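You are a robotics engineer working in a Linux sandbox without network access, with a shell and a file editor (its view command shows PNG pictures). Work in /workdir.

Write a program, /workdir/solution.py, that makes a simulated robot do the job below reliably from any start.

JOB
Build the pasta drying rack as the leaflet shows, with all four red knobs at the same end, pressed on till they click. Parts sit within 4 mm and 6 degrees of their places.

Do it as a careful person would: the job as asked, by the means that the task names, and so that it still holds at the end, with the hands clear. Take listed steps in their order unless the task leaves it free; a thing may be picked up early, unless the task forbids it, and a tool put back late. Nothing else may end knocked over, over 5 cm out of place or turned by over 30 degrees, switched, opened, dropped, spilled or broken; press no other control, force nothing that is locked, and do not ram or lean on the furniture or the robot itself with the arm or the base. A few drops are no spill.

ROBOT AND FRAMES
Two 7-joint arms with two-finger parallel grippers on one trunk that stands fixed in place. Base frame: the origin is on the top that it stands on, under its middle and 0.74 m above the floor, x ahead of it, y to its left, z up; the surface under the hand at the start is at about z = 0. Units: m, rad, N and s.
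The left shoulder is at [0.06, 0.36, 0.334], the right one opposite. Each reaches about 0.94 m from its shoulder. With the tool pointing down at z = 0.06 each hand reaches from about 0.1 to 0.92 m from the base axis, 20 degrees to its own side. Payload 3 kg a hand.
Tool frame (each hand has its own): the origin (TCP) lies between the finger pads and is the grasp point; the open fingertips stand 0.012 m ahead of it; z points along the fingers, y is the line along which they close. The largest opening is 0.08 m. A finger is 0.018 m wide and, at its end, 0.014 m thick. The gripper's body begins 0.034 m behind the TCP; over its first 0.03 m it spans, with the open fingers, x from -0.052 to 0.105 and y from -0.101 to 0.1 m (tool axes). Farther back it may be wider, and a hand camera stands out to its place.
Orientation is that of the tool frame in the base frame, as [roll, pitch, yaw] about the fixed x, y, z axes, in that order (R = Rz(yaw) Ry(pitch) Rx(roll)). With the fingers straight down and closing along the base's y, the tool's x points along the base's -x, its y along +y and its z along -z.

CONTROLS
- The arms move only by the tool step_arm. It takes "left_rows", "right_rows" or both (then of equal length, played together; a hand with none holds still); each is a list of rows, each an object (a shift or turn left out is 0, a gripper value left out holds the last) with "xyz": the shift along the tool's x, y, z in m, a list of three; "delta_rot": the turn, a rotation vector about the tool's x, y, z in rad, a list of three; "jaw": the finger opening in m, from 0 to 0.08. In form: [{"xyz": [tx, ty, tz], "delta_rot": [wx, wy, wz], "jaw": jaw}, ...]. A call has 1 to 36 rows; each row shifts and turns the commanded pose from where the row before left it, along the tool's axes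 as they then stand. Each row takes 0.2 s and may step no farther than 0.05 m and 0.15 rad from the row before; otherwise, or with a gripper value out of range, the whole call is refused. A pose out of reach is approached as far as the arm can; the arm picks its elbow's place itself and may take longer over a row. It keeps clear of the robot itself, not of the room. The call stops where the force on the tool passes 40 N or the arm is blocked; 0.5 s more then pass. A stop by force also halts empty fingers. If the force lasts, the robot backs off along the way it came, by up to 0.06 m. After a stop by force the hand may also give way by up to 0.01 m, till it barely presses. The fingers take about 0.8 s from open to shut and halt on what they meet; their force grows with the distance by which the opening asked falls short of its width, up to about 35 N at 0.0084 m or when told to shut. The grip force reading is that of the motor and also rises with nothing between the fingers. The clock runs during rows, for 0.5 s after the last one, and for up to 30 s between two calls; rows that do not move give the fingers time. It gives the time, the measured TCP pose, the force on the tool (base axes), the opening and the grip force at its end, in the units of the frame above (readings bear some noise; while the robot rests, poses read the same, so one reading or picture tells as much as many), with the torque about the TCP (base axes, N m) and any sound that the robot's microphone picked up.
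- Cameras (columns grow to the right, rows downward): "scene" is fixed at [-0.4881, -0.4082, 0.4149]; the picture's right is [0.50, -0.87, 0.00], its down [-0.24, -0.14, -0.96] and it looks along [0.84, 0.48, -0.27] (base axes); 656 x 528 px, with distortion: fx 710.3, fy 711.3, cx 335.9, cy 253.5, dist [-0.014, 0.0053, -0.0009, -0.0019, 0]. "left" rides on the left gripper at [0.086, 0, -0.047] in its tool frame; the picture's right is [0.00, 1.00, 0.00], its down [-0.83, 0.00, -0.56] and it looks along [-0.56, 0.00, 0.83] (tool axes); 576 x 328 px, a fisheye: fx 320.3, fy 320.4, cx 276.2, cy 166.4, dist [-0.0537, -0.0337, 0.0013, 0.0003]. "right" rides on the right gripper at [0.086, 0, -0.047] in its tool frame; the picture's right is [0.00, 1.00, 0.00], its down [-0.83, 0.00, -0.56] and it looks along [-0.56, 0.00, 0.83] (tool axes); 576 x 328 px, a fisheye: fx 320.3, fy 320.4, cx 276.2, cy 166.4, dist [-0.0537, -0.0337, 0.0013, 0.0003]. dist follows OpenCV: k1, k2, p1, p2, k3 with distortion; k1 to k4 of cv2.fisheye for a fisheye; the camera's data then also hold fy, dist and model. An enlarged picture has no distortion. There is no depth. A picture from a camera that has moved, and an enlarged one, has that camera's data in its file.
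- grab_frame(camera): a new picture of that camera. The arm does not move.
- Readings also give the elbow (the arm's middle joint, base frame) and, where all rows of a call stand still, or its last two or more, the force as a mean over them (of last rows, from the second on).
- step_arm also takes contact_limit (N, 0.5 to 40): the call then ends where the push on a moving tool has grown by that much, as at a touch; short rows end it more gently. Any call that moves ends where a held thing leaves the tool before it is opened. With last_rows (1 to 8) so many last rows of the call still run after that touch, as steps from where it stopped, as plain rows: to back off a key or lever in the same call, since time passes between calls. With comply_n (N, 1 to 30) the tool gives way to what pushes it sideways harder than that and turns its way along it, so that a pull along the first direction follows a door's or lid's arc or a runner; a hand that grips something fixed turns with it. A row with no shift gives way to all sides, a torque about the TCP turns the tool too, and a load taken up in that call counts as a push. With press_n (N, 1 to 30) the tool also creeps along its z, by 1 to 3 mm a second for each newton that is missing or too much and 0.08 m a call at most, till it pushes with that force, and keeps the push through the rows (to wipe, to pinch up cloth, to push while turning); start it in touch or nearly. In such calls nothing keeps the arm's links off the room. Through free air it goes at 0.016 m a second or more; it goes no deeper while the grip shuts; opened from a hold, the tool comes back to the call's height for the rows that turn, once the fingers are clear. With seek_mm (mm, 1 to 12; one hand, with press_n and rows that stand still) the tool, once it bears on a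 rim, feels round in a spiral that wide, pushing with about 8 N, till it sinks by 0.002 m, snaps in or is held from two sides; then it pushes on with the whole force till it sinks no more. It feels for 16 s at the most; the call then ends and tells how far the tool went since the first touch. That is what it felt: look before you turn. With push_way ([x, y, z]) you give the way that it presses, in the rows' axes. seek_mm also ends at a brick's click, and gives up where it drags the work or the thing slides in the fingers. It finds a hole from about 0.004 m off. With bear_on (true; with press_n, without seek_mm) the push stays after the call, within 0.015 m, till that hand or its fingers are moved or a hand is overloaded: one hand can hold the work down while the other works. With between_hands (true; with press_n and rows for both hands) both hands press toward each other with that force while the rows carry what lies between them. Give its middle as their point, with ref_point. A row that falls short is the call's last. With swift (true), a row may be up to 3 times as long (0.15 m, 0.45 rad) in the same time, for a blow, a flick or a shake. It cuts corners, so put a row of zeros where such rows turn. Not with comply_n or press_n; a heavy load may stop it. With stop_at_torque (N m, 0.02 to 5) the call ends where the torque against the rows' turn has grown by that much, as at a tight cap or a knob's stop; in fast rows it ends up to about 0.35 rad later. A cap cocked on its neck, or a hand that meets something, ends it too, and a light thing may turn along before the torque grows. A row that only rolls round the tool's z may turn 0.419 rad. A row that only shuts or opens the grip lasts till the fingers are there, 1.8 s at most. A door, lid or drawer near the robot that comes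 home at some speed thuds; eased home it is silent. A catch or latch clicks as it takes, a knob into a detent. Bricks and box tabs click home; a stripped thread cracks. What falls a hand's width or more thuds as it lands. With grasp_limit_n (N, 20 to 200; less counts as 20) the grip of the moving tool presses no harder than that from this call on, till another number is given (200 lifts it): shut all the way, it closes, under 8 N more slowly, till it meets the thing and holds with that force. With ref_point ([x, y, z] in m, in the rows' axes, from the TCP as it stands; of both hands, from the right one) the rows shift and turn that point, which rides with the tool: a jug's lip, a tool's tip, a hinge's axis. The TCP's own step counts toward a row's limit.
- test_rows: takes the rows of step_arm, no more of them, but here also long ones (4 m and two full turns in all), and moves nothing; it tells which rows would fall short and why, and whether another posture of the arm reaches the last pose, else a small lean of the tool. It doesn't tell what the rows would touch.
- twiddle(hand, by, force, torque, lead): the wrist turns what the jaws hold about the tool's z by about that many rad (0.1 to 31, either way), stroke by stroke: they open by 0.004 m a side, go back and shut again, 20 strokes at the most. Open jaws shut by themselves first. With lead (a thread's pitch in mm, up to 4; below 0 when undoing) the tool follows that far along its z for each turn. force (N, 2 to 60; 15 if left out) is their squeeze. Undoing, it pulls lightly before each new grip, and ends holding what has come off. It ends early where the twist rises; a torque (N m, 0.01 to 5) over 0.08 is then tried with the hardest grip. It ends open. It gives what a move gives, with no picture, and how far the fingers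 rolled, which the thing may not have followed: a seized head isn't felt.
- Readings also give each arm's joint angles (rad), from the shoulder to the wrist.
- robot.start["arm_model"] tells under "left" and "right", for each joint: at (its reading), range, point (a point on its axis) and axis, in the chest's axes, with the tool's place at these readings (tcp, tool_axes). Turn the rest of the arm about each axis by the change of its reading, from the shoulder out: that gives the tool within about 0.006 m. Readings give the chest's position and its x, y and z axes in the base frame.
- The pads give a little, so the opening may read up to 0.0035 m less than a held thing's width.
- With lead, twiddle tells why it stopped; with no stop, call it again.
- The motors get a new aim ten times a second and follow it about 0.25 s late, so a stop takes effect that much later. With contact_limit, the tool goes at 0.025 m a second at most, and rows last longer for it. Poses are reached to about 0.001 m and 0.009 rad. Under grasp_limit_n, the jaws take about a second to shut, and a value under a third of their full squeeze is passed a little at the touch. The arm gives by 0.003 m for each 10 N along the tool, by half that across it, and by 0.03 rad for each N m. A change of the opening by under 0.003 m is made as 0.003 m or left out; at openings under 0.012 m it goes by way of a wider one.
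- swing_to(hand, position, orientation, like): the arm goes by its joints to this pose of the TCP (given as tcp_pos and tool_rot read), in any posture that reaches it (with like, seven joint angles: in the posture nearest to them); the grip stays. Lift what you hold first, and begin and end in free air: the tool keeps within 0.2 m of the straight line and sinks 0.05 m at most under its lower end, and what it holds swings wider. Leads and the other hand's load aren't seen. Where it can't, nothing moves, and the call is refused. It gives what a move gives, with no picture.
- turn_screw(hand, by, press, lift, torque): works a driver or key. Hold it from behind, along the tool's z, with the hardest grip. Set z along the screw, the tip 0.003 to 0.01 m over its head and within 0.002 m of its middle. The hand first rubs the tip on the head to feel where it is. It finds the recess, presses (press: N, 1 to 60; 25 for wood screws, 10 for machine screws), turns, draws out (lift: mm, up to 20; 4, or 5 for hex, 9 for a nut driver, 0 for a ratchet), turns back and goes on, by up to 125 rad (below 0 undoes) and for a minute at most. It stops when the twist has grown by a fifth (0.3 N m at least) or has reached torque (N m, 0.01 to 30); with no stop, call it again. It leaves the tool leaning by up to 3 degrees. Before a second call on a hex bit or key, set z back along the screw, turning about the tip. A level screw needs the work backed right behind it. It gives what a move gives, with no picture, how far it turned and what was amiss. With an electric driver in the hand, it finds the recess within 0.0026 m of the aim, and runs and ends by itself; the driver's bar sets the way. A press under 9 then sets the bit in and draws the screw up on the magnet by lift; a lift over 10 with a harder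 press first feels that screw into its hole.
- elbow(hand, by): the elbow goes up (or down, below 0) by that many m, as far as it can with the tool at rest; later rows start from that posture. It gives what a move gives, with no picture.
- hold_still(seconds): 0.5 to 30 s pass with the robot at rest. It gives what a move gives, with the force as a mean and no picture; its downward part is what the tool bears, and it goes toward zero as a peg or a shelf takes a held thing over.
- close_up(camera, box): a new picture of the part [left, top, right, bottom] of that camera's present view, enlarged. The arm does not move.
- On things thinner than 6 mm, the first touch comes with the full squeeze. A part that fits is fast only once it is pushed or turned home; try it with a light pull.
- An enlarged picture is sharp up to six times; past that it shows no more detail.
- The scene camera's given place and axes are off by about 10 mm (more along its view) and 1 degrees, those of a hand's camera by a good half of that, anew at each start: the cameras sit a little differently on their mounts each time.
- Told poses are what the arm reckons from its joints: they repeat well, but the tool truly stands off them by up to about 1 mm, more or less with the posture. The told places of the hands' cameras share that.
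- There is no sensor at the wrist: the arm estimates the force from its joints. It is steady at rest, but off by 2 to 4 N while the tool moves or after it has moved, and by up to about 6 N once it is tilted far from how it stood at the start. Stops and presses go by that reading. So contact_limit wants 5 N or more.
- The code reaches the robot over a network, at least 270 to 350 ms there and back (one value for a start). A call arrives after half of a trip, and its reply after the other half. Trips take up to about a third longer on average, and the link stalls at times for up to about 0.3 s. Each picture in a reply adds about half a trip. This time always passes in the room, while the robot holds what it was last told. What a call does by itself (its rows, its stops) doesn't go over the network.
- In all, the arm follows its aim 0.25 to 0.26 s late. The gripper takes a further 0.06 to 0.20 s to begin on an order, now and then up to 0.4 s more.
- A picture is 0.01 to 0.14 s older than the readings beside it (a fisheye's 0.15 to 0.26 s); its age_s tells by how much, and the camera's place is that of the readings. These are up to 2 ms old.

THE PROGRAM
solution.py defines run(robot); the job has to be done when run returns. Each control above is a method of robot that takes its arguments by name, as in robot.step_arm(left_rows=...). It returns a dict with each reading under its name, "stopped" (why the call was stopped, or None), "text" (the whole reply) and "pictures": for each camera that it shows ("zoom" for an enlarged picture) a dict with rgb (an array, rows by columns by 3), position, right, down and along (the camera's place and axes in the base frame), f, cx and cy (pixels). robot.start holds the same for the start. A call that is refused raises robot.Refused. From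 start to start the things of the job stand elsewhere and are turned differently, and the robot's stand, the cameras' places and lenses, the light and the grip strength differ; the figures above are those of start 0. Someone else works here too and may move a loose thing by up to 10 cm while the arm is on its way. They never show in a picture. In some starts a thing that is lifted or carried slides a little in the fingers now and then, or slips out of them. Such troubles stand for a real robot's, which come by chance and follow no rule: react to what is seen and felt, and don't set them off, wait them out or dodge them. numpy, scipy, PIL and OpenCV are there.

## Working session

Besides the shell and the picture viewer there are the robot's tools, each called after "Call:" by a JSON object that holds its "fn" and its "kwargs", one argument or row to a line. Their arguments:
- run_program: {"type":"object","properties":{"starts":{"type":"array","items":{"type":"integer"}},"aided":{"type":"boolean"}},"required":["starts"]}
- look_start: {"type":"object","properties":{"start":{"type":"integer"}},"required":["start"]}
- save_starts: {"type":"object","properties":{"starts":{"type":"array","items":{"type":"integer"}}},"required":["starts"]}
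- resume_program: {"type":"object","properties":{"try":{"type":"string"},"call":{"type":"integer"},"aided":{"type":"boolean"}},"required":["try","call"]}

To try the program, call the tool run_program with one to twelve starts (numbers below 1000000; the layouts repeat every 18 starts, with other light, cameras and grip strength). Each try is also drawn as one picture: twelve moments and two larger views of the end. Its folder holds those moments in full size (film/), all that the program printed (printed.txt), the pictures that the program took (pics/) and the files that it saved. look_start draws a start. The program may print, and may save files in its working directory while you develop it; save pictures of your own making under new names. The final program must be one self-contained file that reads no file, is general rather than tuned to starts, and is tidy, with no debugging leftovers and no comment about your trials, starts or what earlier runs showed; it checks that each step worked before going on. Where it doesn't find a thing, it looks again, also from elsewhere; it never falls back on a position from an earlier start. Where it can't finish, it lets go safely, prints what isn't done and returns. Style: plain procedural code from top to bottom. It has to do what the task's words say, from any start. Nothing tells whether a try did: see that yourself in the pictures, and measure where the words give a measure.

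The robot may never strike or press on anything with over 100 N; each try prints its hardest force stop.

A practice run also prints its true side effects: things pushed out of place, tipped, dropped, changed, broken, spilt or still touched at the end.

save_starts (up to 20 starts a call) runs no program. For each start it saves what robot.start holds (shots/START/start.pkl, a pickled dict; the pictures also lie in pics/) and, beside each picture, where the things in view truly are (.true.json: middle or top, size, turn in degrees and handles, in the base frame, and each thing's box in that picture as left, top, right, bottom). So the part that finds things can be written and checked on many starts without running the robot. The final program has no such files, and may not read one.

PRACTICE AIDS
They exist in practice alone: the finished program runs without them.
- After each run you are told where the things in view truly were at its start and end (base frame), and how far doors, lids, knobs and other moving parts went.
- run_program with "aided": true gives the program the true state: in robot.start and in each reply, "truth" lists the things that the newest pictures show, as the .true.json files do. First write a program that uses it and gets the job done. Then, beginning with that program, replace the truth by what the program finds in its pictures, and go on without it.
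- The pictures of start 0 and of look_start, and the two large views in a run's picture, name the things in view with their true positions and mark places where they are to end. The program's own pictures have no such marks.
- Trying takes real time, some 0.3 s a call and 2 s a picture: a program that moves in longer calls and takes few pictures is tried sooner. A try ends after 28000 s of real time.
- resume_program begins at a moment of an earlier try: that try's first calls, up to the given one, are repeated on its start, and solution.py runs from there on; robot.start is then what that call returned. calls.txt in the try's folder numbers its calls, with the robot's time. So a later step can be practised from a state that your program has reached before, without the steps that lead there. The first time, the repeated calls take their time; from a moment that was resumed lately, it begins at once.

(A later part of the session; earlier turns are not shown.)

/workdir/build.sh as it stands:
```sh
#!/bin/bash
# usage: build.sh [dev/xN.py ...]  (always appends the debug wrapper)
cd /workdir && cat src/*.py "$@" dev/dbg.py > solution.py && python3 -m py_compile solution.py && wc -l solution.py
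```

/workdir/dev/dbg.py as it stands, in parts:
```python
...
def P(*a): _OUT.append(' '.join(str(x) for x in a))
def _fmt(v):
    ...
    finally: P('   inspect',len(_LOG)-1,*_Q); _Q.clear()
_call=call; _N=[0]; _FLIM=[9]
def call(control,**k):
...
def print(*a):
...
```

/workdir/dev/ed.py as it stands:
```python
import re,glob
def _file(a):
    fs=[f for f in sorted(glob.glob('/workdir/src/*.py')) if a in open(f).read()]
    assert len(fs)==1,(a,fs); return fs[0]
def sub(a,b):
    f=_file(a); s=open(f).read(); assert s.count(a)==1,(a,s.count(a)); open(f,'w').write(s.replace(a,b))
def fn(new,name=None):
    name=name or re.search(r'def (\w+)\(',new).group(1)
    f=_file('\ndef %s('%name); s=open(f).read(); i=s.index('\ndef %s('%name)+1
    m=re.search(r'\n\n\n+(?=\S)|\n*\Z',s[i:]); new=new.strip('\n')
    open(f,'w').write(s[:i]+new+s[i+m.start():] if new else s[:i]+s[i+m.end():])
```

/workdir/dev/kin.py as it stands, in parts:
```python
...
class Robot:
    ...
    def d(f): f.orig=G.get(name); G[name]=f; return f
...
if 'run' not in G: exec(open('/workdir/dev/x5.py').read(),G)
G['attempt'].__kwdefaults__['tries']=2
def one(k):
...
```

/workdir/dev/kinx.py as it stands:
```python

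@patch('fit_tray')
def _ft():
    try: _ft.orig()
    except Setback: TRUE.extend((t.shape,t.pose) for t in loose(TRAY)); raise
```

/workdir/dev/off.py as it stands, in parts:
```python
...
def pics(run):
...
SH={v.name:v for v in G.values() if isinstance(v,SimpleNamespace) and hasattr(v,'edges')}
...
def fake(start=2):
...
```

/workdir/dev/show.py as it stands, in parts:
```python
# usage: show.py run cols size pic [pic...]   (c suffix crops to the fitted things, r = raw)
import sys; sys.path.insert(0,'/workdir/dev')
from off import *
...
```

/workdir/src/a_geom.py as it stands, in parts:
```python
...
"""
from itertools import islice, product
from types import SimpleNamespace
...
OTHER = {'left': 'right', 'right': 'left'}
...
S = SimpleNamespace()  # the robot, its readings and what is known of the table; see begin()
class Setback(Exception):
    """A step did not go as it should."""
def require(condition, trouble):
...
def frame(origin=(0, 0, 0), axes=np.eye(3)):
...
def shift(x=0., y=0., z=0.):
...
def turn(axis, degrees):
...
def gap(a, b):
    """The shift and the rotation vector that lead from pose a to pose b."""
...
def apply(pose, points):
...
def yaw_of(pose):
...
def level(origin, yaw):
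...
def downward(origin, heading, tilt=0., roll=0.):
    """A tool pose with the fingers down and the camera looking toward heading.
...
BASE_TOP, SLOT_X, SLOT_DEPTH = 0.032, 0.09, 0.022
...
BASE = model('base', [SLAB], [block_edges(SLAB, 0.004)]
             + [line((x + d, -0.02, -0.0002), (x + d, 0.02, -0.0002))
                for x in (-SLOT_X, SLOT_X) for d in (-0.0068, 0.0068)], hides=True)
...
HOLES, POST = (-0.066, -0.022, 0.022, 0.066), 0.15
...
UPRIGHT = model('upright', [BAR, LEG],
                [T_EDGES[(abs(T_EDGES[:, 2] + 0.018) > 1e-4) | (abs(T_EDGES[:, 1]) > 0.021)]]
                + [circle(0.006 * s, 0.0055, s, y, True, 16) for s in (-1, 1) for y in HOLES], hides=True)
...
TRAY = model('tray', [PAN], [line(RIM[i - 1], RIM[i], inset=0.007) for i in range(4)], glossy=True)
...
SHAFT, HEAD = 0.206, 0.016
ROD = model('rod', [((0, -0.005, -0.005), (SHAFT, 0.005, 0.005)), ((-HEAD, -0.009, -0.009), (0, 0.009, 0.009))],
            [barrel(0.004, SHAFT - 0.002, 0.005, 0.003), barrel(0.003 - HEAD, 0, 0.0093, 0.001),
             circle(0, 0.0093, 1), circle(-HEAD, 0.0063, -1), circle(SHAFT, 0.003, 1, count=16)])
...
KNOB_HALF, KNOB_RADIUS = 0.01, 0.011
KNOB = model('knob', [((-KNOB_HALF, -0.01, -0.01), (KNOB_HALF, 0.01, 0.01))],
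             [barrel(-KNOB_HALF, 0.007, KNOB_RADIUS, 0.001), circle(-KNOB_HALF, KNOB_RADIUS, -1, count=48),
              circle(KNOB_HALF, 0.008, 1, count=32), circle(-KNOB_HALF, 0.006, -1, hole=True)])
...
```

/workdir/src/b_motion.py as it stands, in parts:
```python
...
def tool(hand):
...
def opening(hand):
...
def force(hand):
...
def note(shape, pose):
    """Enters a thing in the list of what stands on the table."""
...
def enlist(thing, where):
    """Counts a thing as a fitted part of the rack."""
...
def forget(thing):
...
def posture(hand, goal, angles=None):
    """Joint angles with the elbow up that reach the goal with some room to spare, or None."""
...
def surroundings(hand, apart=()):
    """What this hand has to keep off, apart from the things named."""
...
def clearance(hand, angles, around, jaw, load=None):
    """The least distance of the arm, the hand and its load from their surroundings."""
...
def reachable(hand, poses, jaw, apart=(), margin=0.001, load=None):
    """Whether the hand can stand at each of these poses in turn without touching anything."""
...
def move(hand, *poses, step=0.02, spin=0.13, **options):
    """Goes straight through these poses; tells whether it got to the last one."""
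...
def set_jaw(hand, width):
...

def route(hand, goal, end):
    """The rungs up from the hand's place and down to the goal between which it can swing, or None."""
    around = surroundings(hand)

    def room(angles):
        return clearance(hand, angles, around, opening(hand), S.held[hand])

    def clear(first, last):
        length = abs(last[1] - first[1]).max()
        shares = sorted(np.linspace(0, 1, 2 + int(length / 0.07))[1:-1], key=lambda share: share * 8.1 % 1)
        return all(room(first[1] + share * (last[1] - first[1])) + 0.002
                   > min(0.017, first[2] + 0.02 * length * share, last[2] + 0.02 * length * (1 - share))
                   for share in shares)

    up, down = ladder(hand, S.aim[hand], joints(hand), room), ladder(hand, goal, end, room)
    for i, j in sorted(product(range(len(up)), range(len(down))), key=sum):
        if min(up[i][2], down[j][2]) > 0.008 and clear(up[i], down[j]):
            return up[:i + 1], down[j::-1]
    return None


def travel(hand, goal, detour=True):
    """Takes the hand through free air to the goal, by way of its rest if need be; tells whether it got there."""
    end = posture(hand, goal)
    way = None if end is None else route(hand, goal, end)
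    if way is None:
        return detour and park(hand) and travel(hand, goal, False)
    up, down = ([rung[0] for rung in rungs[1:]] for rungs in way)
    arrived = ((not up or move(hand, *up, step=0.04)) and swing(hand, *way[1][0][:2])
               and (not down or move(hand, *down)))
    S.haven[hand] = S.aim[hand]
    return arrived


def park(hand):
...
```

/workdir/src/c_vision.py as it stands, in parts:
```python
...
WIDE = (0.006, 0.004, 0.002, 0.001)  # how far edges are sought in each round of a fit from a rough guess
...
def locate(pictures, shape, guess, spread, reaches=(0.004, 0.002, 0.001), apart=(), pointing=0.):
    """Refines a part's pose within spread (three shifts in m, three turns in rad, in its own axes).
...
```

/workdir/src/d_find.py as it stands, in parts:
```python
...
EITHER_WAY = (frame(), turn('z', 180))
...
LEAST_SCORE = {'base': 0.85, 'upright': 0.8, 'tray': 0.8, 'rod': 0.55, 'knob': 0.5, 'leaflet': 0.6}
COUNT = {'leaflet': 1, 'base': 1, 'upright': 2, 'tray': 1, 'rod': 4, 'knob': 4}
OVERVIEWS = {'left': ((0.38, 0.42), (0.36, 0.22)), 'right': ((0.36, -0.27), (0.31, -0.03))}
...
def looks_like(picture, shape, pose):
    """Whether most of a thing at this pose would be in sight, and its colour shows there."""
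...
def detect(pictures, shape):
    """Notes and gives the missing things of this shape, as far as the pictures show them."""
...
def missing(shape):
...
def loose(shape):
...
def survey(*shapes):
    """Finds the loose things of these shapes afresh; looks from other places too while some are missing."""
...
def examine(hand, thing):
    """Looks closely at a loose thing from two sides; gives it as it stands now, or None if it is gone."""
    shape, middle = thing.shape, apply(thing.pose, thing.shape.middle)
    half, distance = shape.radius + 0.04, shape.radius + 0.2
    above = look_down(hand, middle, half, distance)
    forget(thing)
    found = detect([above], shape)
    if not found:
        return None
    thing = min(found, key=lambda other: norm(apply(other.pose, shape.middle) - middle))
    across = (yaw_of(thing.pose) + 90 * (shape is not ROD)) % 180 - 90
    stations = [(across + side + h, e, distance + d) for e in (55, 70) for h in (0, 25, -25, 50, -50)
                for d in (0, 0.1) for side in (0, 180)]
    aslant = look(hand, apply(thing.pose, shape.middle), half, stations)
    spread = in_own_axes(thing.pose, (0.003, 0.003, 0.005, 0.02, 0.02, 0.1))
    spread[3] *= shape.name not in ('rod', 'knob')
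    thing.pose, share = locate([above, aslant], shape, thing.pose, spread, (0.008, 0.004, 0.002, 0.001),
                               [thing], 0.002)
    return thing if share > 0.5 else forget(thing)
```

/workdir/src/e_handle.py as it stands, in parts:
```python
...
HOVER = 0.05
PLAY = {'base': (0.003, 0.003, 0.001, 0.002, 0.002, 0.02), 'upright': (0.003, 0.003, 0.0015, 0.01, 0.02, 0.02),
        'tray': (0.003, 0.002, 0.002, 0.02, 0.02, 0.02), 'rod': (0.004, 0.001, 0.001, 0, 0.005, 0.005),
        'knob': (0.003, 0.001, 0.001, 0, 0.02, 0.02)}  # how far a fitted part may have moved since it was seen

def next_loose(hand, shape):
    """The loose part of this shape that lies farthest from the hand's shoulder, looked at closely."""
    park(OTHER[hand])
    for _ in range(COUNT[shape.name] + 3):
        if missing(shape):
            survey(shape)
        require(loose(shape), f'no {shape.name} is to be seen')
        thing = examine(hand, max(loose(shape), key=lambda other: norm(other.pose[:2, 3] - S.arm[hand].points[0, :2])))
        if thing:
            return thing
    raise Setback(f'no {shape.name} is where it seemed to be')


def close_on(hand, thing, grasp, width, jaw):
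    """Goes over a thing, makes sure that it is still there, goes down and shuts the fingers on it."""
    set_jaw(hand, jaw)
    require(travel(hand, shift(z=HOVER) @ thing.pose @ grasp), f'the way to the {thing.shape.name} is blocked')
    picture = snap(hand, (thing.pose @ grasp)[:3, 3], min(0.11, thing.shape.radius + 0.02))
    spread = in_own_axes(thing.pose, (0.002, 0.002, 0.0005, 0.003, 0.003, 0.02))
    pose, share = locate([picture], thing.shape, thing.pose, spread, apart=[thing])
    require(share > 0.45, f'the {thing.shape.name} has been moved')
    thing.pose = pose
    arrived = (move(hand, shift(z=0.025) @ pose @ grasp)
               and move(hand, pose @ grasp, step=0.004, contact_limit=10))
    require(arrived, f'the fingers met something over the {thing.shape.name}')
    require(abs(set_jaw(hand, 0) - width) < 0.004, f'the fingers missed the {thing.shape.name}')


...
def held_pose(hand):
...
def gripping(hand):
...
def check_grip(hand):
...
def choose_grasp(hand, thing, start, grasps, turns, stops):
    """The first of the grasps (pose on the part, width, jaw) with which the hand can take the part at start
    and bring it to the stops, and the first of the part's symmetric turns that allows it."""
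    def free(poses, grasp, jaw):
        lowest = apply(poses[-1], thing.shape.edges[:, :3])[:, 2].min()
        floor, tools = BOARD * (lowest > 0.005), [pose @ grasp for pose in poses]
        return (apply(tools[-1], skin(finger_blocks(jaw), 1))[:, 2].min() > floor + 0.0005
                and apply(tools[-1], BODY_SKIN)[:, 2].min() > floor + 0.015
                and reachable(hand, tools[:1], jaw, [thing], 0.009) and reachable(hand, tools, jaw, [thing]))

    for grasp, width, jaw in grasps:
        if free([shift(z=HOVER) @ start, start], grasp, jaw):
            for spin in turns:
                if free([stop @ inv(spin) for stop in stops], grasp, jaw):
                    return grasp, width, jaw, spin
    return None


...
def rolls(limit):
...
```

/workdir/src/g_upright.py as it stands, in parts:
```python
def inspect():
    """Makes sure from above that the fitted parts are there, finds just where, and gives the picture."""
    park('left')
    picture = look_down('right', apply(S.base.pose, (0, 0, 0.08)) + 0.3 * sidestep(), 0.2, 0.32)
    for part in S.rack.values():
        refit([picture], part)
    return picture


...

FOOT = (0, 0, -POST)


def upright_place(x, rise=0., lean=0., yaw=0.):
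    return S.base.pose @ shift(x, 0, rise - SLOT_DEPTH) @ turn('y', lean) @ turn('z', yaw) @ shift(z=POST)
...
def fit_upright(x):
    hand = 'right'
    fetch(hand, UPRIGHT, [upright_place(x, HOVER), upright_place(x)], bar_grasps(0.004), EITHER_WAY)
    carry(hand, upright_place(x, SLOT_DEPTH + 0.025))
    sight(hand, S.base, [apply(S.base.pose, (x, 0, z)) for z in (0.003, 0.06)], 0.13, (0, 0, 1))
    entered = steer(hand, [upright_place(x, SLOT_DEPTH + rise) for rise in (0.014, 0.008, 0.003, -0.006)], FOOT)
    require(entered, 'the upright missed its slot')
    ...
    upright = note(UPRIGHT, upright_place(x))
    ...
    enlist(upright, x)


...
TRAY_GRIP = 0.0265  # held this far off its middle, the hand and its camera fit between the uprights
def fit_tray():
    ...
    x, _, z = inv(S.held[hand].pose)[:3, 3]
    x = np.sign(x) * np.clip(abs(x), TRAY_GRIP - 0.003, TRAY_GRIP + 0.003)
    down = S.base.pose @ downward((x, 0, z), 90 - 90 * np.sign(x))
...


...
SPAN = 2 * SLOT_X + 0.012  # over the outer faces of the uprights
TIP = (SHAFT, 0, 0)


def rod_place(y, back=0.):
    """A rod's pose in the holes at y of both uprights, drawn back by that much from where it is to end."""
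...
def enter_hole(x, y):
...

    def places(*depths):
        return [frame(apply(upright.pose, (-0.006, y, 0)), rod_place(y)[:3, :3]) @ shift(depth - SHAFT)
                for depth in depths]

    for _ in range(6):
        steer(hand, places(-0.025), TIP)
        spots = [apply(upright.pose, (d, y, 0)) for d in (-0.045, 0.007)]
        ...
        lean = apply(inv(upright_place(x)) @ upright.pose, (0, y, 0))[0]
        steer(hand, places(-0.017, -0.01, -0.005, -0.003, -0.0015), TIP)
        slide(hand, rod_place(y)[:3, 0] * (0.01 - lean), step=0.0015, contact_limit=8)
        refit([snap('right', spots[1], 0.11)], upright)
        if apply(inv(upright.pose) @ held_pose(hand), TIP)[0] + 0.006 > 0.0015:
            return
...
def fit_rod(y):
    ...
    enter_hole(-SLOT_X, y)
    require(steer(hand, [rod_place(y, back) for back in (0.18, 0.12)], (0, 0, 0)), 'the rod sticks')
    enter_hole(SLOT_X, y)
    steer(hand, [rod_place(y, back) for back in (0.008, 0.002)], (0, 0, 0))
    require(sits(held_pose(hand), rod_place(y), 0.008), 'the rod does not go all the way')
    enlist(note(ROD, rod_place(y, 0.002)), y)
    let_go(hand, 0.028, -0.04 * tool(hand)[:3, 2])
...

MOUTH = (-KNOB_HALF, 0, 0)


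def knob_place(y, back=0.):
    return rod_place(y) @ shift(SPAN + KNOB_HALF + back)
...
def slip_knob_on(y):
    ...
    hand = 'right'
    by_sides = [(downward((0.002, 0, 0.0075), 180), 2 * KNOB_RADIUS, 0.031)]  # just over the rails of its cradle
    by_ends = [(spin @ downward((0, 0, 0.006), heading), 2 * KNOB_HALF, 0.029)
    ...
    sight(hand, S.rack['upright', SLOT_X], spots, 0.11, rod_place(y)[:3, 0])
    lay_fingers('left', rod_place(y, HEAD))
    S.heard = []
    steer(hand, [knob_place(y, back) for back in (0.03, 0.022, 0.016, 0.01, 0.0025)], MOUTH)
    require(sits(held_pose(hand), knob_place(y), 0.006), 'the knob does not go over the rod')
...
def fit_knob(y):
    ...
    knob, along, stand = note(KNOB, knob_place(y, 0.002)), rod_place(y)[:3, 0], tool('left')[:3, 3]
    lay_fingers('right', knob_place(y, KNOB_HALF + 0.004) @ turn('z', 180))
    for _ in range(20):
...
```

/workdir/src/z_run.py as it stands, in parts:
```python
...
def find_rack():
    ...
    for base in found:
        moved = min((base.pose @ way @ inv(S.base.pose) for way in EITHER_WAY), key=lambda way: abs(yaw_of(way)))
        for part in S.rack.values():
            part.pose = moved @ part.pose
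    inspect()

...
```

```bash
cd /workdir && cat > tmp/t4.py <<'X'
import sys; sys.path.insert(0,'dev')
from off import *
L=pics('023_start41')
for n in (55,56,57,59,61,62,64,65,72,74,75,77,78,80,81,83,84,91,93,94):
    p=L[n]; lt=p.hands[0][1]
    t=min((t for t in p.truth if 'drying' in t['name'] and t['centre'][2]>.1),key=lambda t:abs(t['centre'][0]-lt[0,3]))
    us=sorted((t for t in p.truth if 'rack upright' in t['name']),key=lambda t:-t['centre'][1])
    f=lambda t:'%s%s t%s y%s'%(np.rint(np.array(t['centre'])*1e3).astype(int).tolist(),np.rint(np.array(t.get('foot_top_z',[]))*1e3).astype(int).tolist(),t.get('tilt'),t['yaw'])
    print(n,'tool %s %.1f w%.1f'%(np.round(lt[:3,3]*1e3,1).tolist(),np.degrees(np.arcsin(lt[2,0])),2e3*p.hands[0][0][5][0][1]),f(t),*map(f,us))
X
python3 tmp/t4.py | sed 's/, /,/g'
```

```text
55 tool [349.2,534.0,161.8] -10.0 w17.5 [349,427,159][147,171] t90 y179.0 [371,286,94][10,178] t0 y90.0 [370,105,94][10,178] t1 y90.0
56 tool [350.4,501.5,163.0] -10.0 w17.5 [350,394,160][148,173] t90 y179.0 [371,286,94][10,178] t0 y90.0 [370,105,94][10,178] t1 y90.0
57 tool [349.6,352.9,160.8] -10.0 w17.5 [349,246,160][146,174] t89 y-177.0 [371,282,94][10,178] t2 y90.0 [370,106,94][10,178] t0 y90.0
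59 tool [348.4,321.7,161.3] -9.3 w17.5 [349,215,161][147,175] t89 y-176.0 [371,282,94][10,178] t2 y90.0 [370,101,94][10,178] t3 y90.0
61 tool [350.1,347.0,162.2] -9.3 w17.5 [350,240,162][148,176] t89 y-177.0 [371,288,94][10,179] t2 y90.0 [370,106,94][10,178] t0 y90.0
62 tool [350.2,321.9,161.1] -8.5 w17.5 [350,215,162][146,178] t88 y-174.0 [371,282,94][10,179] t2 y90.0 [370,102,94][10,178] t3 y90.0
64 tool [350.3,347.2,162.1] -8.6 w17.5 [350,240,162][148,176] t89 y-177.0 [371,288,94][10,179] t2 y90.0 [370,106,94][10,178] t0 y90.0
65 tool [348.9,321.9,161.6] -7.8 w17.5 [348,214,160][147,173] t90 y-179.0 [371,285,94][10,178] t0 y90.0 [370,104,94][10,178] t1 y90.0
72 tool [393.6,500.0,159.8] -10.5 w17.5 [393,395,159][148,171] t90 y-179.0 [371,286,94][10,178] t0 y90.0 [370,106,94][10,178] t0 y90.0
74 tool [392.9,354.5,160.3] -10.5 w17.5 [392,249,160][148,171] t90 y-179.0 [371,286,94][10,178] t0 y90.0 [370,106,94][10,178] t0 y90.0
75 tool [392.7,320.4,160.5] -10.5 w17.5 [392,215,161][148,174] t89 y-174.0 [371,283,94][10,178] t2 y90.0 [370,102,94][10,178] t3 y90.0
77 tool [394.2,347.0,160.1] -10.5 w17.5 [394,242,161][148,174] t89 y-174.0 [371,286,94][10,178] t0 y90.0 [370,105,94][10,178] t0 y90.0
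78 tool [393.6,319.4,160.4] -9.8 w17.5 [393,214,162][148,176] t88 y-172.0 [371,283,94][10,178] t2 y90.0 [370,101,94][10,178] t3 y90.0
80 tool [393.8,346.6,160.1] -9.8 w17.5 [394,241,161][147,175] t88 y-172.0 [371,286,94][10,178] t0 y90.0 [370,104,94][10,178] t1 y90.0
81 tool [392.5,320.0,160.1] -8.6 w17.5 [392,215,162][147,176] t88 y-172.0 [371,282,94][10,178] t2 y90.0 [370,101,94][10,178] t3 y90.0
83 tool [393.0,346.7,160.5] -8.6 w17.5 [393,241,162][148,176] t89 y-173.0 [371,286,94][10,178] t1 y90.0 [370,106,94][10,178] t0 y90.0
84 tool [392.3,319.4,160.7] -7.1 w17.5 [392,214,160][148,172] t90 y-178.0 [371,283,94][10,178] t2 y90.0 [370,102,94][10,178] t2 y90.0
91 tool [438.9,501.1,163.2] -9.9 w17.5 [438,393,161][150,171] t90 y180.0 [371,285,94][10,178] t0 y89.0 [370,106,94][10,178] t0 y90.0
93 tool [436.3,355.3,161.7] -9.9 w17.5 [435,247,160][148,173] t89 y-175.0 [371,283,94][10,179] t1 y90.0 [370,105,94][10,178] t0 y90.0
94 tool [437.3,322.1,162.6] -9.0 w17.5 [437,214,161][149,173] t89 y-177.0 [371,282,94][10,178] t2 y90.0 [370,102,94][10,178] t3 y90.0
```

```bash
cd /workdir && python3 - <<'X'
import sys; sys.path.insert(0,'/workdir/dev')
from ed import *
fn('''
def next_loose(hand, shape):
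    """The loose part of this shape that lies farthest from the hand's shoulder, looked at closely."""
    for looker in (hand, hand, OTHER[hand]):
        if missing(shape):
            survey(shape)
        require(loose(shape), f'no {shape.name} is to be seen')
        thing = max(loose(shape), key=lambda other: norm(other.pose[:2, 3] - S.arm[hand].points[0, :2]))
        park(OTHER[looker])
        with suppress(Setback):
            thing = examine(looker, thing)
            park(OTHER[hand])
            return thing
    raise Setback(f'no {shape.name} is where it seemed to be')
''')
sub("from itertools import","from contextlib import suppress\nfrom itertools import")
sub("gives it as it stands now, or None if it is gone.","gives it as it stands now.")
sub("""    found = detect([above], shape)
    if not found:
        return None
""","""    found = detect([above], shape)
    if not found and looks_like(above, shape, thing.pose):
        found = [note(shape, thing.pose)]
    require(found, f'the {shape.name} is gone')
""")
sub("""    return thing if share > 0.5 else forget(thing)""","""    if share < 0.45:
        forget(thing)
        raise Setback(f'the {shape.name} is gone')
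    return thing""")
sub("def route(hand, goal, end):\n","def route(hand, goal, jaw):\n")
sub("""    around = surroundings(hand)

    def room(angles):
        return clearance(hand, angles, around, opening(hand), S.held[hand])
""","""    around, end = surroundings(hand), posture(hand, goal)
    if end is None:
        return None

    def room(angles):
        return clearance(hand, angles, around, jaw, S.held[hand])
""")
sub("""    end = posture(hand, goal)
    way = None if end is None else route(hand, goal, end)
""","""    way = route(hand, goal, opening(hand))
""")
sub("                and reachable(hand, tools[:1], jaw, [thing], 0.009) and reachable(hand, tools, jaw, [thing]))","                and reachable(hand, tools, jaw, [thing]))")
sub("""            for spin in turns:
                if free([stop @ inv(spin) for stop in stops], grasp, jaw):
                    return grasp, width, jaw, spin
""","""            spin = next((spin for spin in turns if free([stop @ inv(spin) for stop in stops], grasp, jaw)), None)
            if spin is not None and route(hand, shift(z=HOVER) @ start @ grasp, jaw):
                return grasp, width, jaw, spin
""")
fn('''
def move_rack(base_pose):
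    moved = base_pose @ inv(S.base.pose)
    for part in S.rack.values():
        part.pose = moved @ part.pose


def refit(pictures, thing, pointing=0.):
    """Finds anew where a part of the rack is. An upright may lean and turn a little in its slot."""
    guesses, fits = [thing.pose], []
    play = np.multiply(PLAY[thing.shape.name], (1, 1, len(pictures) > 1, 1, 1, 1))
    if thing.shape is BASE:
        guesses = [level((*thing.pose[:2, 3], BASE_TOP), yaw_of(thing.pose))]
    if thing.shape is UPRIGHT:
        x = SLOT_X * np.sign((inv(S.base.pose) @ thing.pose)[0, 3])
        guesses = sorted((upright_place(x, 0, lean, yaw) for lean in np.arange(-2.2, 5, 1.1) for yaw in (-2, 0, 2)),
                         key=lambda guess: norm(gap(guess, thing.pose)))
    for guess in guesses:
        fits.append(locate(pictures, thing.shape, guess, play, WIDE, [thing]))
        if fits[-1][1] > 0.8:
            break
    guess = max(fits, key=lambda item: item[1])[0]
    pose, share = locate(pictures, thing.shape, guess, play, WIDE[2:], [thing], pointing)
    require(share > 0.5, f'the {thing.shape.name} is not where it was')
    if thing.shape is BASE:
        move_rack(pose)
    thing.pose = pose
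''','refit')
sub("""        moved = min((base.pose @ way @ inv(S.base.pose) for way in EITHER_WAY), key=lambda way: abs(yaw_of(way)))
        for part in S.rack.values():
            part.pose = moved @ part.pose
""","""        move_rack(level(base.pose[:3, 3], yaw_of(base.pose) % 180 - 180))
""")
fn('''
def steer(hand, places):
    """Takes the held part through the places in short moves, each of which brings it back on course."""
    tools = [place @ inv(S.held[hand].pose) for place in places]
    if not reachable(hand, tools, opening(hand), S.things, 0):
        park(OTHER[hand])
    arrived = move(hand, tools[0], step=0.005, spin=0.05)
    for pose in tools[1:]:
        arrived = arrived and gripping(hand) and move(hand, pose @ inv(tool(hand)) @ S.aim[hand],
                                                      step=0.003, contact_limit=10)
    check_grip(hand)
    return arrived
''')
sub("(0.014, 0.008, 0.003, -0.006)], FOOT)","(0.014, 0.008, 0.003, -0.006)])")
sub("FOOT = (0, 0, -POST)\n\n\n","")
sub("MOUTH = (-KNOB_HALF, 0, 0)\n\n\n","")
sub("0.01, 0.0025)], MOUTH)","0.01, 0.0025)])")
sub("places(-0.025), TIP)","places(-0.025))")
sub("-0.003, -0.0015), TIP)","-0.003, -0.0015))")
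sub("""        return [frame(apply(upright.pose, (-0.006, y, 0)), rod_place(y)[:3, :3]) @ shift(depth - SHAFT)
                for depth in depths]""","""        hole = frame(apply(upright.pose, (-0.006, y, 0)), rod_place(y)[:3, :3])
        return [hole @ turn('y', DIP) @ shift(depth - SHAFT) for depth in depths]""")
sub("TIP = (SHAFT, 0, 0)\n","TIP = (SHAFT, 0, 0)\nDIP = 0.4  # the head is kept a little high: a rod that bears on the first hole is levered round in the fingers\n")
sub("TIP)[0] + 0.006 > 0.0015:","TIP)[0] + 0.006 > 0.002:")
sub("[rod_place(y, back) for back in (0.18, 0.12)], (0, 0, 0))","[shift(z=0.001) @ rod_place(y, back) for back in (0.18, 0.12, 0.07)])")
sub("    steer(hand, [rod_place(y, back) for back in (0.008, 0.002)], (0, 0, 0))","    steer(hand, [rod_place(y, back) for back in (0.008, -0.002)])")
sub("    enlist(note(ROD, rod_place(y, 0.002)), y)","    enlist(note(ROD, rod_place(y)), y)")
sub("TRAY_GRIP - 0.003, TRAY_GRIP + 0.003","TRAY_GRIP - 0.004, TRAY_GRIP + 0.004")
sub("""    for part in S.rack.values():
        refit([picture], part)
    return picture""","""    for part in S.rack.values():
        if part.shape is not TRAY:
            refit([picture], part)
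    return picture""")
sub("(downward((0.002, 0, 0.0075), 180), 2 * KNOB_RADIUS, 0.031)","(downward((0.002, 0, 0.008), 180), 2 * KNOB_RADIUS, 0.0265)")
fn('''
def lay_fingers(hand, part, end):
    """Pushes a rod or a knob to its end with the side of the shut fingers; the end's x points into the rack."""
    set_jaw(hand, 0)
    start = end @ shift(apply(inv(end) @ part.pose, part.shape.skin)[:, 0].min() - 0.018)
    for tilt, spin in product((0, 20, 40), rolls(50)):
        touch = spin @ downward((0, 0, 0), 0, -tilt) @ shift(0.009, 0, -0.009 if tilt else -0.003)
        if reachable(hand, [start @ touch, end @ touch], 0, [part]) and travel(hand, start @ touch):
            require(move(hand, end @ touch, step=0.004, contact_limit=10), f'the {hand} fingers met something')
            return
    raise Setback(f'the {hand} hand does not get to the end of the rod')
''')
sub("    lay_fingers('left', rod_place(y, HEAD))\n    S.heard","    lay_fingers('left', S.rack['rod', y], rod_place(y, HEAD))\n    S.heard")
sub("        lay_fingers('left', rod_place(y, HEAD))","        lay_fingers('left', S.rack['rod', y], rod_place(y, HEAD))")
sub("lay_fingers('right', knob_place","lay_fingers('right', knob, knob_place")
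sub("tries=6","tries=8")
X
sed -n '/^def fit_knob/,/^# ---/p' src/g_upright.py
cat > tmp/t5.py <<'X'
import sys; sys.path.insert(0,'dev')
from off import *
for run in ('023_start41','022_start26'):
  L=pics(run); fake(5)
  for p in L:
    if not p.fits or p.by[-1]=='stereo' or 'inspect' in p.by: continue
    n,seen,q,guess,a=p.fits[-1]
    if 'close_on' in p.by: ps=[p]
    elif 'examine' in p.by and 'look_down' not in p.by: ps=[L[p.n-1],p]
    else: continue
    S.things=[]; pose=p.pose@seen; sh=SH[n]
    o=[locate(ps,sh,pose@shift(*d),*a[:2])[1] for d in ([(0,.025),(0,-.025),(0,.075)] if n=='rod' else [(.03,.03),(-.03,-.03),(.03,0)])]
    print(n[0],len(ps),'%.2f'%q,np.round(o,2),end=' | ')
  print()
X
python3 tmp/t5.py
```

```text
def fit_knob(y):
    """Presses a knob on with the right fingers till it clicks; the left ones make up for what they give."""
    if looks_like(inspect(), KNOB, knob_place(y, 0.003)):
        lay_fingers('left', S.rack['rod', y], rod_place(y, HEAD))
    else:
        slip_knob_on(y)
    knob, along, stand = note(KNOB, knob_place(y, 0.002)), rod_place(y)[:3, 0], tool('left')[:3, 3]
    lay_fingers('right', knob, knob_place(y, KNOB_HALF + 0.004) @ turn('z', 180))
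    for _ in range(20):
        give = (stand - tool('left')[:3, 3]) @ along
        slide_both(left=np.clip(give, 0, 0.001) * along, right=-0.0008 * along)
        if clicked() or S.read['stopped'] or force('right') @ along > 33:
            break
    slide_both(12, left=-0.024 * along, right=0.024 * along)
    forget(knob)
    require(clicked(), 'the knob did not click')
    enlist(note(KNOB, knob_place(y)), y)


# ---------------------------------------------------------------- truing up
b 2 0.98 [0.23 0.25 0.53] | b 1 1.00 [0.34 0.35 0.63] | u 2 0.98 [0.18 0.2  0.23] | u 1 0.93 [0.15 0.2  0.12] | u 2 0.94 [0.23 0.32 0.22] | u 1 0.98 [0.18 0.11 0.15] | t 2 0.98 [0.01 0.   0.46] | t 1 0.95 [0.05 0.02 0.45] | r 2 0.62 [0.29 0.3  0.14] | r 1 0.61 [0.17 0.18 0.14] | r 2 0.67 [0.25 0.25 0.28] | r 1 0.60 [0.14 0.17 0.14] | r 2 0.57 [0.18 0.23 0.25] | r 1 0.62 [0.15 0.13 0.25] | r 2 0.80 [0.26 0.32 0.12] | r 1 0.57 [0.15 0.21 0.11] | k 2 0.99 [0.1  0.15 0.47] | k 1 1.00 [0.07 0.18 0.26] | k 2 0.98 [0.1  0.16 0.43] | k 1 0.99 [0.   0.12 0.22] | 
r 2 0.77 [0.36 0.28 0.24] | r 1 0.74 [0.19 0.25 0.18] | r 2 0.79 [0.24 0.28 0.29] | r 1 0.73 [0.24 0.18 0.36] | r 2 0.80 [0.27 0.29 0.21] | r 1 0.73 [0.24 0.13 0.17] | r 2 0.79 [0.25 0.38 0.21] | r 1 0.68 [0.24 0.24 0.23] | k 2 0.98 [0.04 0.13 0.44] | k 1 1.00 [0.   0.07 0.22] | k 2 0.98 [0.2  0.22 0.31] | k 1 0.97 [0.   0.02 0.2 ] | k 2 0.98 [0.19 0.18 0.4 ] | k 1 1.00 [0.   0.11 0.29] | 
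```

```bash
cd /workdir && python3 - <<'X'
import sys; sys.path.insert(0,'/workdir/dev')
from ed import *
sub("COUNT = {","LEAST_SHARE = {'base': 0.7, 'upright': 0.55, 'tray': 0.6, 'rod': 0.42, 'knob': 0.55}\nCOUNT = {")
sub("    if share < 0.45:\n        forget","    if share < LEAST_SHARE[shape.name]:\n        forget")
sub("require(share > 0.45, f'the {thing.shape.name} has been moved')","require(share > LEAST_SHARE[thing.shape.name], f'the {thing.shape.name} has been moved')")
sub("""    knob, along, stand = note(KNOB, knob_place(y, 0.002)), rod_place(y)[:3, 0], tool('left')[:3, 3]
""","""    knob = SimpleNamespace(shape=KNOB, pose=knob_place(y, 0.004))
    along, stand = rod_place(y)[:3, 0], tool('left')[:3, 3]
""")
sub("knob_place(y, KNOB_HALF + 0.004) @ turn","knob.pose @ shift(KNOB_HALF) @ turn")
sub("    forget(knob)\n","")
s=open('/workdir/dev/dbg.py').read()
s=s.replace("_call=call;","""_steer=steer
def steer(hand,places):
    r=_steer(hand,places); d=inv(places[-1])@held_pose(hand)
    if len(places)>1: P('     steer',r,_fmt(d[:3,3]),_fmt(apply(d,TIP)-TIP) if hand=='left' else '',force(hand))
    return r
_call=call;""")
open('/workdir/dev/dbg.py','w').write(s)
s=open('/workdir/dev/kin.py').read()
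s=s.replace("['tries']=2","['tries']=4")
open('/workdir/dev/kin.py','w').write(s)
X
cat > kin.sh <<'X'
#!/bin/bash
cd /workdir; timeout 570 python3 dev/kin.py "$@" > tmp/kin.txt 2>&1
sed "s/r u\[[^ ]* //g; s/'l:slip_knob_on\/lay_fingers:things': -[012].[0-9], 'l:fit_knob\/slide_both:things': -[012].[0-9]//; s/l r\[[^ ]*/R/g; s/PRINT The rack is built/OK/; s/l k\[[^ ]*/k/g; s/PUT[^ ]*/P/g" tmp/kin.txt | awk '/^[0-9]/{printf "\n%s",$0;next}{printf "%s",$0}' | cut -c1-480
X
chmod +x kin.sh; ./build.sh; ./kin.sh 1 3 13 15 0 4
```

```text
1569 solution.py

1: 44s 381 calls base [370. 150. -90.] {'l:fit_rod/steer:things': -3.8, 'l:fit_rod/let_go:things': -0.9, }   r t[0,0,180] R R R R K K K k P K OK.
3: 60s 485 calls base [370.  40. -90.] {'l:fit_rod/steer:things': -3.8, 'l:fit_rod/let_go:things': -0.9}   r t[0,0,0][0,0,180] R R R r r[0,0,0][-10,0,0] P R k P K k P K k P K k P K OK.
13: 61s 477 calls base [370.  -0. -90.] {'l:fit_rod/steer:things': -3.8, 'l:fit_rod/let_go:things': -0.9}   r t[0,0,0][0,0,180] R R R r r[0,0,0] P R k P K k P K k P K k P K OK.
15: 54s 444 calls base [370.  60. -90.] {'l:fit_rod/steer:things': -3.8, 'l:fit_rod/let_go:things': -0.9}   r t[0,0,0][0,0,180] R R R r r[0,0,0][-10,0,0] P R K k P K k P K k P K OK.
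0: 45s 412 calls base [350. 125. -90.] {'l:fit_rod/steer:things': -3.8, 'l:fit_rod/let_go:things': -2.1, }   r t[0,0,0][0,0,180] R R R R K K k P K k P K OK.
4: 43s 386 calls base [350. 105. -90.] {'r:stereo/travel:other': -5.3, 'l:fit_rod/steer:things': -2.8, }   r t[0,0,0][0,0,180] R R R R K K K k P K OK.
```

Call:
{"fn": "run_program", "kwargs": {
  "starts": [37,38,41],
  "aided": true
}}

```text
start 37: the program ran to its end; ended at 455 s after 245 calls; force stops 0; side effects: none; picture: runs/024_start37/film.png
truly, at the start (base frame, m): pasta rack base middle [0.352, 0.095, 0.019], turned -175.0 degrees; flour tray middle [0.425, -0.042, 0.018], turned 167.0 degrees; rack upright middle [0.388, -0.209, 0.094], turned -74.0 degrees; rack upright middle [0.407, -0.272, 0.094], turned -74.0 degrees; drying rod middle [0.237, 0.499, 0.027], turned 157.0 degrees; drying rod middle [0.284, 0.479, 0.027], turned 157.0 degrees; drying rod middle [0.331, 0.46, 0.027], turned 157.0 degrees; drying rod middle [0.376, 0.44, 0.027], turned -23.0 degrees; rod knob middle [0.266, -0.094, 0.021], turned 16.0 degrees; rod knob middle [0.283, -0.152, 0.021], turned 16.0 degrees; rod knob middle [0.323, -0.077, 0.021], turned 16.0 degrees; rod knob middle [0.34, -0.135, 0.021], turned 16.0 degrees; pasta rack leaflet middle [0.596, 0.356, 0.133], turned -90.0 degrees; upright board middle [0.376, -0.166, 0.015], turned -74.0 degrees; rod board middle [0.307, 0.47, 0.014], turned -113.0 degrees; gingham napkin middle [0.326, -0.468, 0.021], its own corners [[0.291, -0.417, 0.0], [0.237, -0.488, 0.0], [0.437, -0.566, 0.0], [0.397, -0.399, 0.0]], 32% lying open
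truly, at the end (base frame, m): pasta rack base middle [0.371, 0.15, 0.019], turned -90.0 degrees; flour tray middle [0.371, 0.147, 0.04], turned -91.0 degrees; rack upright middle [0.371, 0.24, 0.094], turned 90.0 degrees; rack upright middle [0.371, 0.058, 0.094], turned 90.0 degrees; drying rod middle [0.237, 0.499, 0.027], turned 157.0 degrees; drying rod middle [0.284, 0.479, 0.027], turned 157.0 degrees; drying rod middle [0.331, 0.46, 0.027], turned 157.0 degrees; drying rod middle [0.376, 0.44, 0.027], turned -23.0 degrees; rod knob middle [0.266, -0.094, 0.021], turned 16.0 degrees; rod knob middle [0.283, -0.152, 0.021], turned 16.0 degrees; rod knob middle [0.323, -0.077, 0.021], turned 16.0 degrees; rod knob middle [0.34, -0.135, 0.021], turned 16.0 degrees; gingham napkin middle [0.326, -0.468, 0.021], its own corners [[0.291, -0.417, 0.0], [0.237, -0.488, 0.0], [0.437, -0.566, 0.0], [0.397, -0.399, 0.0]], 32% lying open; rod board middle [0.307, 0.47, 0.014], turned -113.0 degrees; pasta rack leaflet middle [0.596, 0.356, 0.133], turned -90.0 degrees
Setback: the tray is off its place.
Setback: the fingers missed the tray.
Setback: the tray has been moved.
Setback: the tray has been moved.
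Setback: the tray has been moved.
Setback: the tray has been moved.
Setback: the tray has been moved.
Setback: the tray has been moved.
Giving up, as 8 tries have failed. Not done: the tray, rod 1, rod 2, rod 3, rod 4, knob 1, knob 2, knob 3, knob 4, truing up.

start 38: the program ran to its end; ended at 551 s after 290 calls; force stops 0; side effects: none; picture: runs/024_start38/film.png
truly, at the start (base frame, m): pasta rack base middle [0.237, -0.005, 0.019], turned 51.0 degrees; flour tray middle [0.393, -0.261, 0.018], turned -94.0 degrees; rack upright middle [0.315, -0.362, 0.094], turned -94.0 degrees; rack upright middle [0.31, -0.427, 0.094], turned -94.0 degrees; drying rod middle [0.242, 0.364, 0.027], turned 168.0 degrees; drying rod middle [0.291, 0.354, 0.027], turned 168.0 degrees; drying rod middle [0.34, 0.343, 0.027], turned 168.0 degrees; drying rod middle [0.389, 0.332, 0.027], turned -12.0 degrees; rod knob middle [0.242, -0.211, 0.021], turned -5.0 degrees; rod knob middle [0.237, -0.271, 0.021], turned -5.0 degrees; rod knob middle [0.301, -0.216, 0.021], turned -5.0 degrees; rod knob middle [0.297, -0.276, 0.021], turned -5.0 degrees; pasta rack leaflet middle [0.582, 0.263, 0.133], turned -88.0 degrees; rod board middle [0.315, 0.348, 0.014], turned -102.0 degrees
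truly, at the end (base frame, m): pasta rack base middle [0.37, 0.021, 0.019], turned 90.0 degrees; flour tray middle [0.371, 0.021, 0.04], turned -89.0 degrees; rack upright middle [0.371, -0.072, 0.094], turned -90.0 degrees; rack upright middle [0.37, 0.109, 0.094], turned -90.0 degrees; drying rod middle [0.242, 0.364, 0.027], turned 168.0 degrees; drying rod middle [0.291, 0.354, 0.027], turned 168.0 degrees; drying rod middle [0.349, 0.043, 0.15], turned 151.0 degrees; drying rod middle [0.305, 0.024, 0.159], turned -179.0 degrees; rod knob middle [0.242, -0.211, 0.021], turned -5.0 degrees; rod knob middle [0.237, -0.271, 0.021], turned -5.0 degrees; rod knob middle [0.301, -0.216, 0.021], turned -5.0 degrees; rod knob middle [0.297, -0.276, 0.021], turned -5.0 degrees; gingham napkin middle [0.326, -0.618, 0.021], its own corners [[0.291, -0.567, 0.0], [0.237, -0.638, 0.0], [0.437, -0.716, 0.0], [0.397, -0.549, 0.0]], 32% lying open; rod board middle [0.315, 0.348, 0.014], turned -102.0 degrees; upright board middle [0.319, -0.318, 0.015], turned -94.0 degrees; pasta rack leaflet middle [0.582, 0.263, 0.133], turned -88.0 degrees
Setback: the upright is not where it was.
Setback: the upright is not where it was.
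Setback: the upright is not where it was.
Setback: the upright is not where it was.
Setback: the upright is not where it was.
Setback: the upright is not where it was.
Setback: the upright is not where it was.
Setback: the upright is not where it was.
Giving up, as 8 tries have failed. Not done: rod 3, rod 4, knob 1, knob 2, knob 3, knob 4, truing up.

start 41: the program ran to its end; ended at 699 s after 396 calls; force stops 0; side effects: pasta rod3 is still touched; picture: runs/024_start41/film.png
truly, at the start (base frame, m): pasta rack base middle [0.337, 0.195, 0.019], turned -99.0 degrees; flour tray middle [0.442, -0.021, 0.018], turned -126.0 degrees; rack upright middle [0.328, -0.16, 0.094], turned -90.0 degrees; rack upright middle [0.328, -0.225, 0.094], turned -90.0 degrees; drying rod middle [0.245, 0.563, 0.027], turned 174.0 degrees; drying rod middle [0.295, 0.557, 0.027], turned 174.0 degrees; drying rod middle [0.346, 0.552, 0.027], turned 174.0 degrees; drying rod middle [0.395, 0.547, 0.027], turned -6.0 degrees; rod knob middle [0.243, -0.015, 0.021], turned 0.0 degrees; rod knob middle [0.243, -0.075, 0.021], turned 0.0 degrees; rod knob middle [0.303, -0.015, 0.021], turned 0.0 degrees; rod knob middle [0.303, -0.075, 0.021], turned 0.0 degrees; pasta rack leaflet middle [0.596, 0.498, 0.133], turned -85.0 degrees; upright board middle [0.328, -0.115, 0.015], turned -90.0 degrees; rod board middle [0.32, 0.555, 0.014], turned -96.0 degrees
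truly, at the end (base frame, m): pasta rack base middle [0.369, 0.195, 0.019], turned -90.0 degrees; flour tray middle [0.369, 0.196, 0.04], turned -90.0 degrees; rack upright middle [0.369, 0.288, 0.094], turned 90.0 degrees; rack upright middle [0.369, 0.105, 0.094], turned 90.0 degrees; drying rod middle [0.245, 0.563, 0.027], turned 174.0 degrees; drying rod middle [0.295, 0.558, 0.027], turned 174.0 degrees; drying rod middle [0.484, 0.47, 0.358], turned -132.0 degrees; drying rod middle [0.303, 0.201, 0.159], turned 180.0 degrees; rod knob middle [0.243, -0.015, 0.021], turned 0.0 degrees; rod knob middle [0.243, -0.075, 0.021], turned 0.0 degrees; rod knob middle [0.303, -0.015, 0.021], turned 0.0 degrees; rod knob middle [0.303, -0.075, 0.021], turned 0.0 degrees; pasta rack leaflet middle [0.596, 0.498, 0.133], turned -85.0 degrees; rod board middle [0.32, 0.555, 0.014], turned -96.0 degrees
Setback: the rod does not find its hole.
Setback: the rod does not find its hole.
Setback: the right hand found no place to look from.
Setback: the right hand found no place to look from.
Setback: the right hand found no place to look from.
Setback: the right hand found no place to look from.
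Setback: the right hand found no place to look from.
Setback: the right hand found no place to look from.
Giving up, as 8 tries have failed. Not done: rod 2, rod 3, rod 4, knob 1, knob 2, knob 3, knob 4, truing up.
The hands are not at rest: the right hand does not get to its rest.
```

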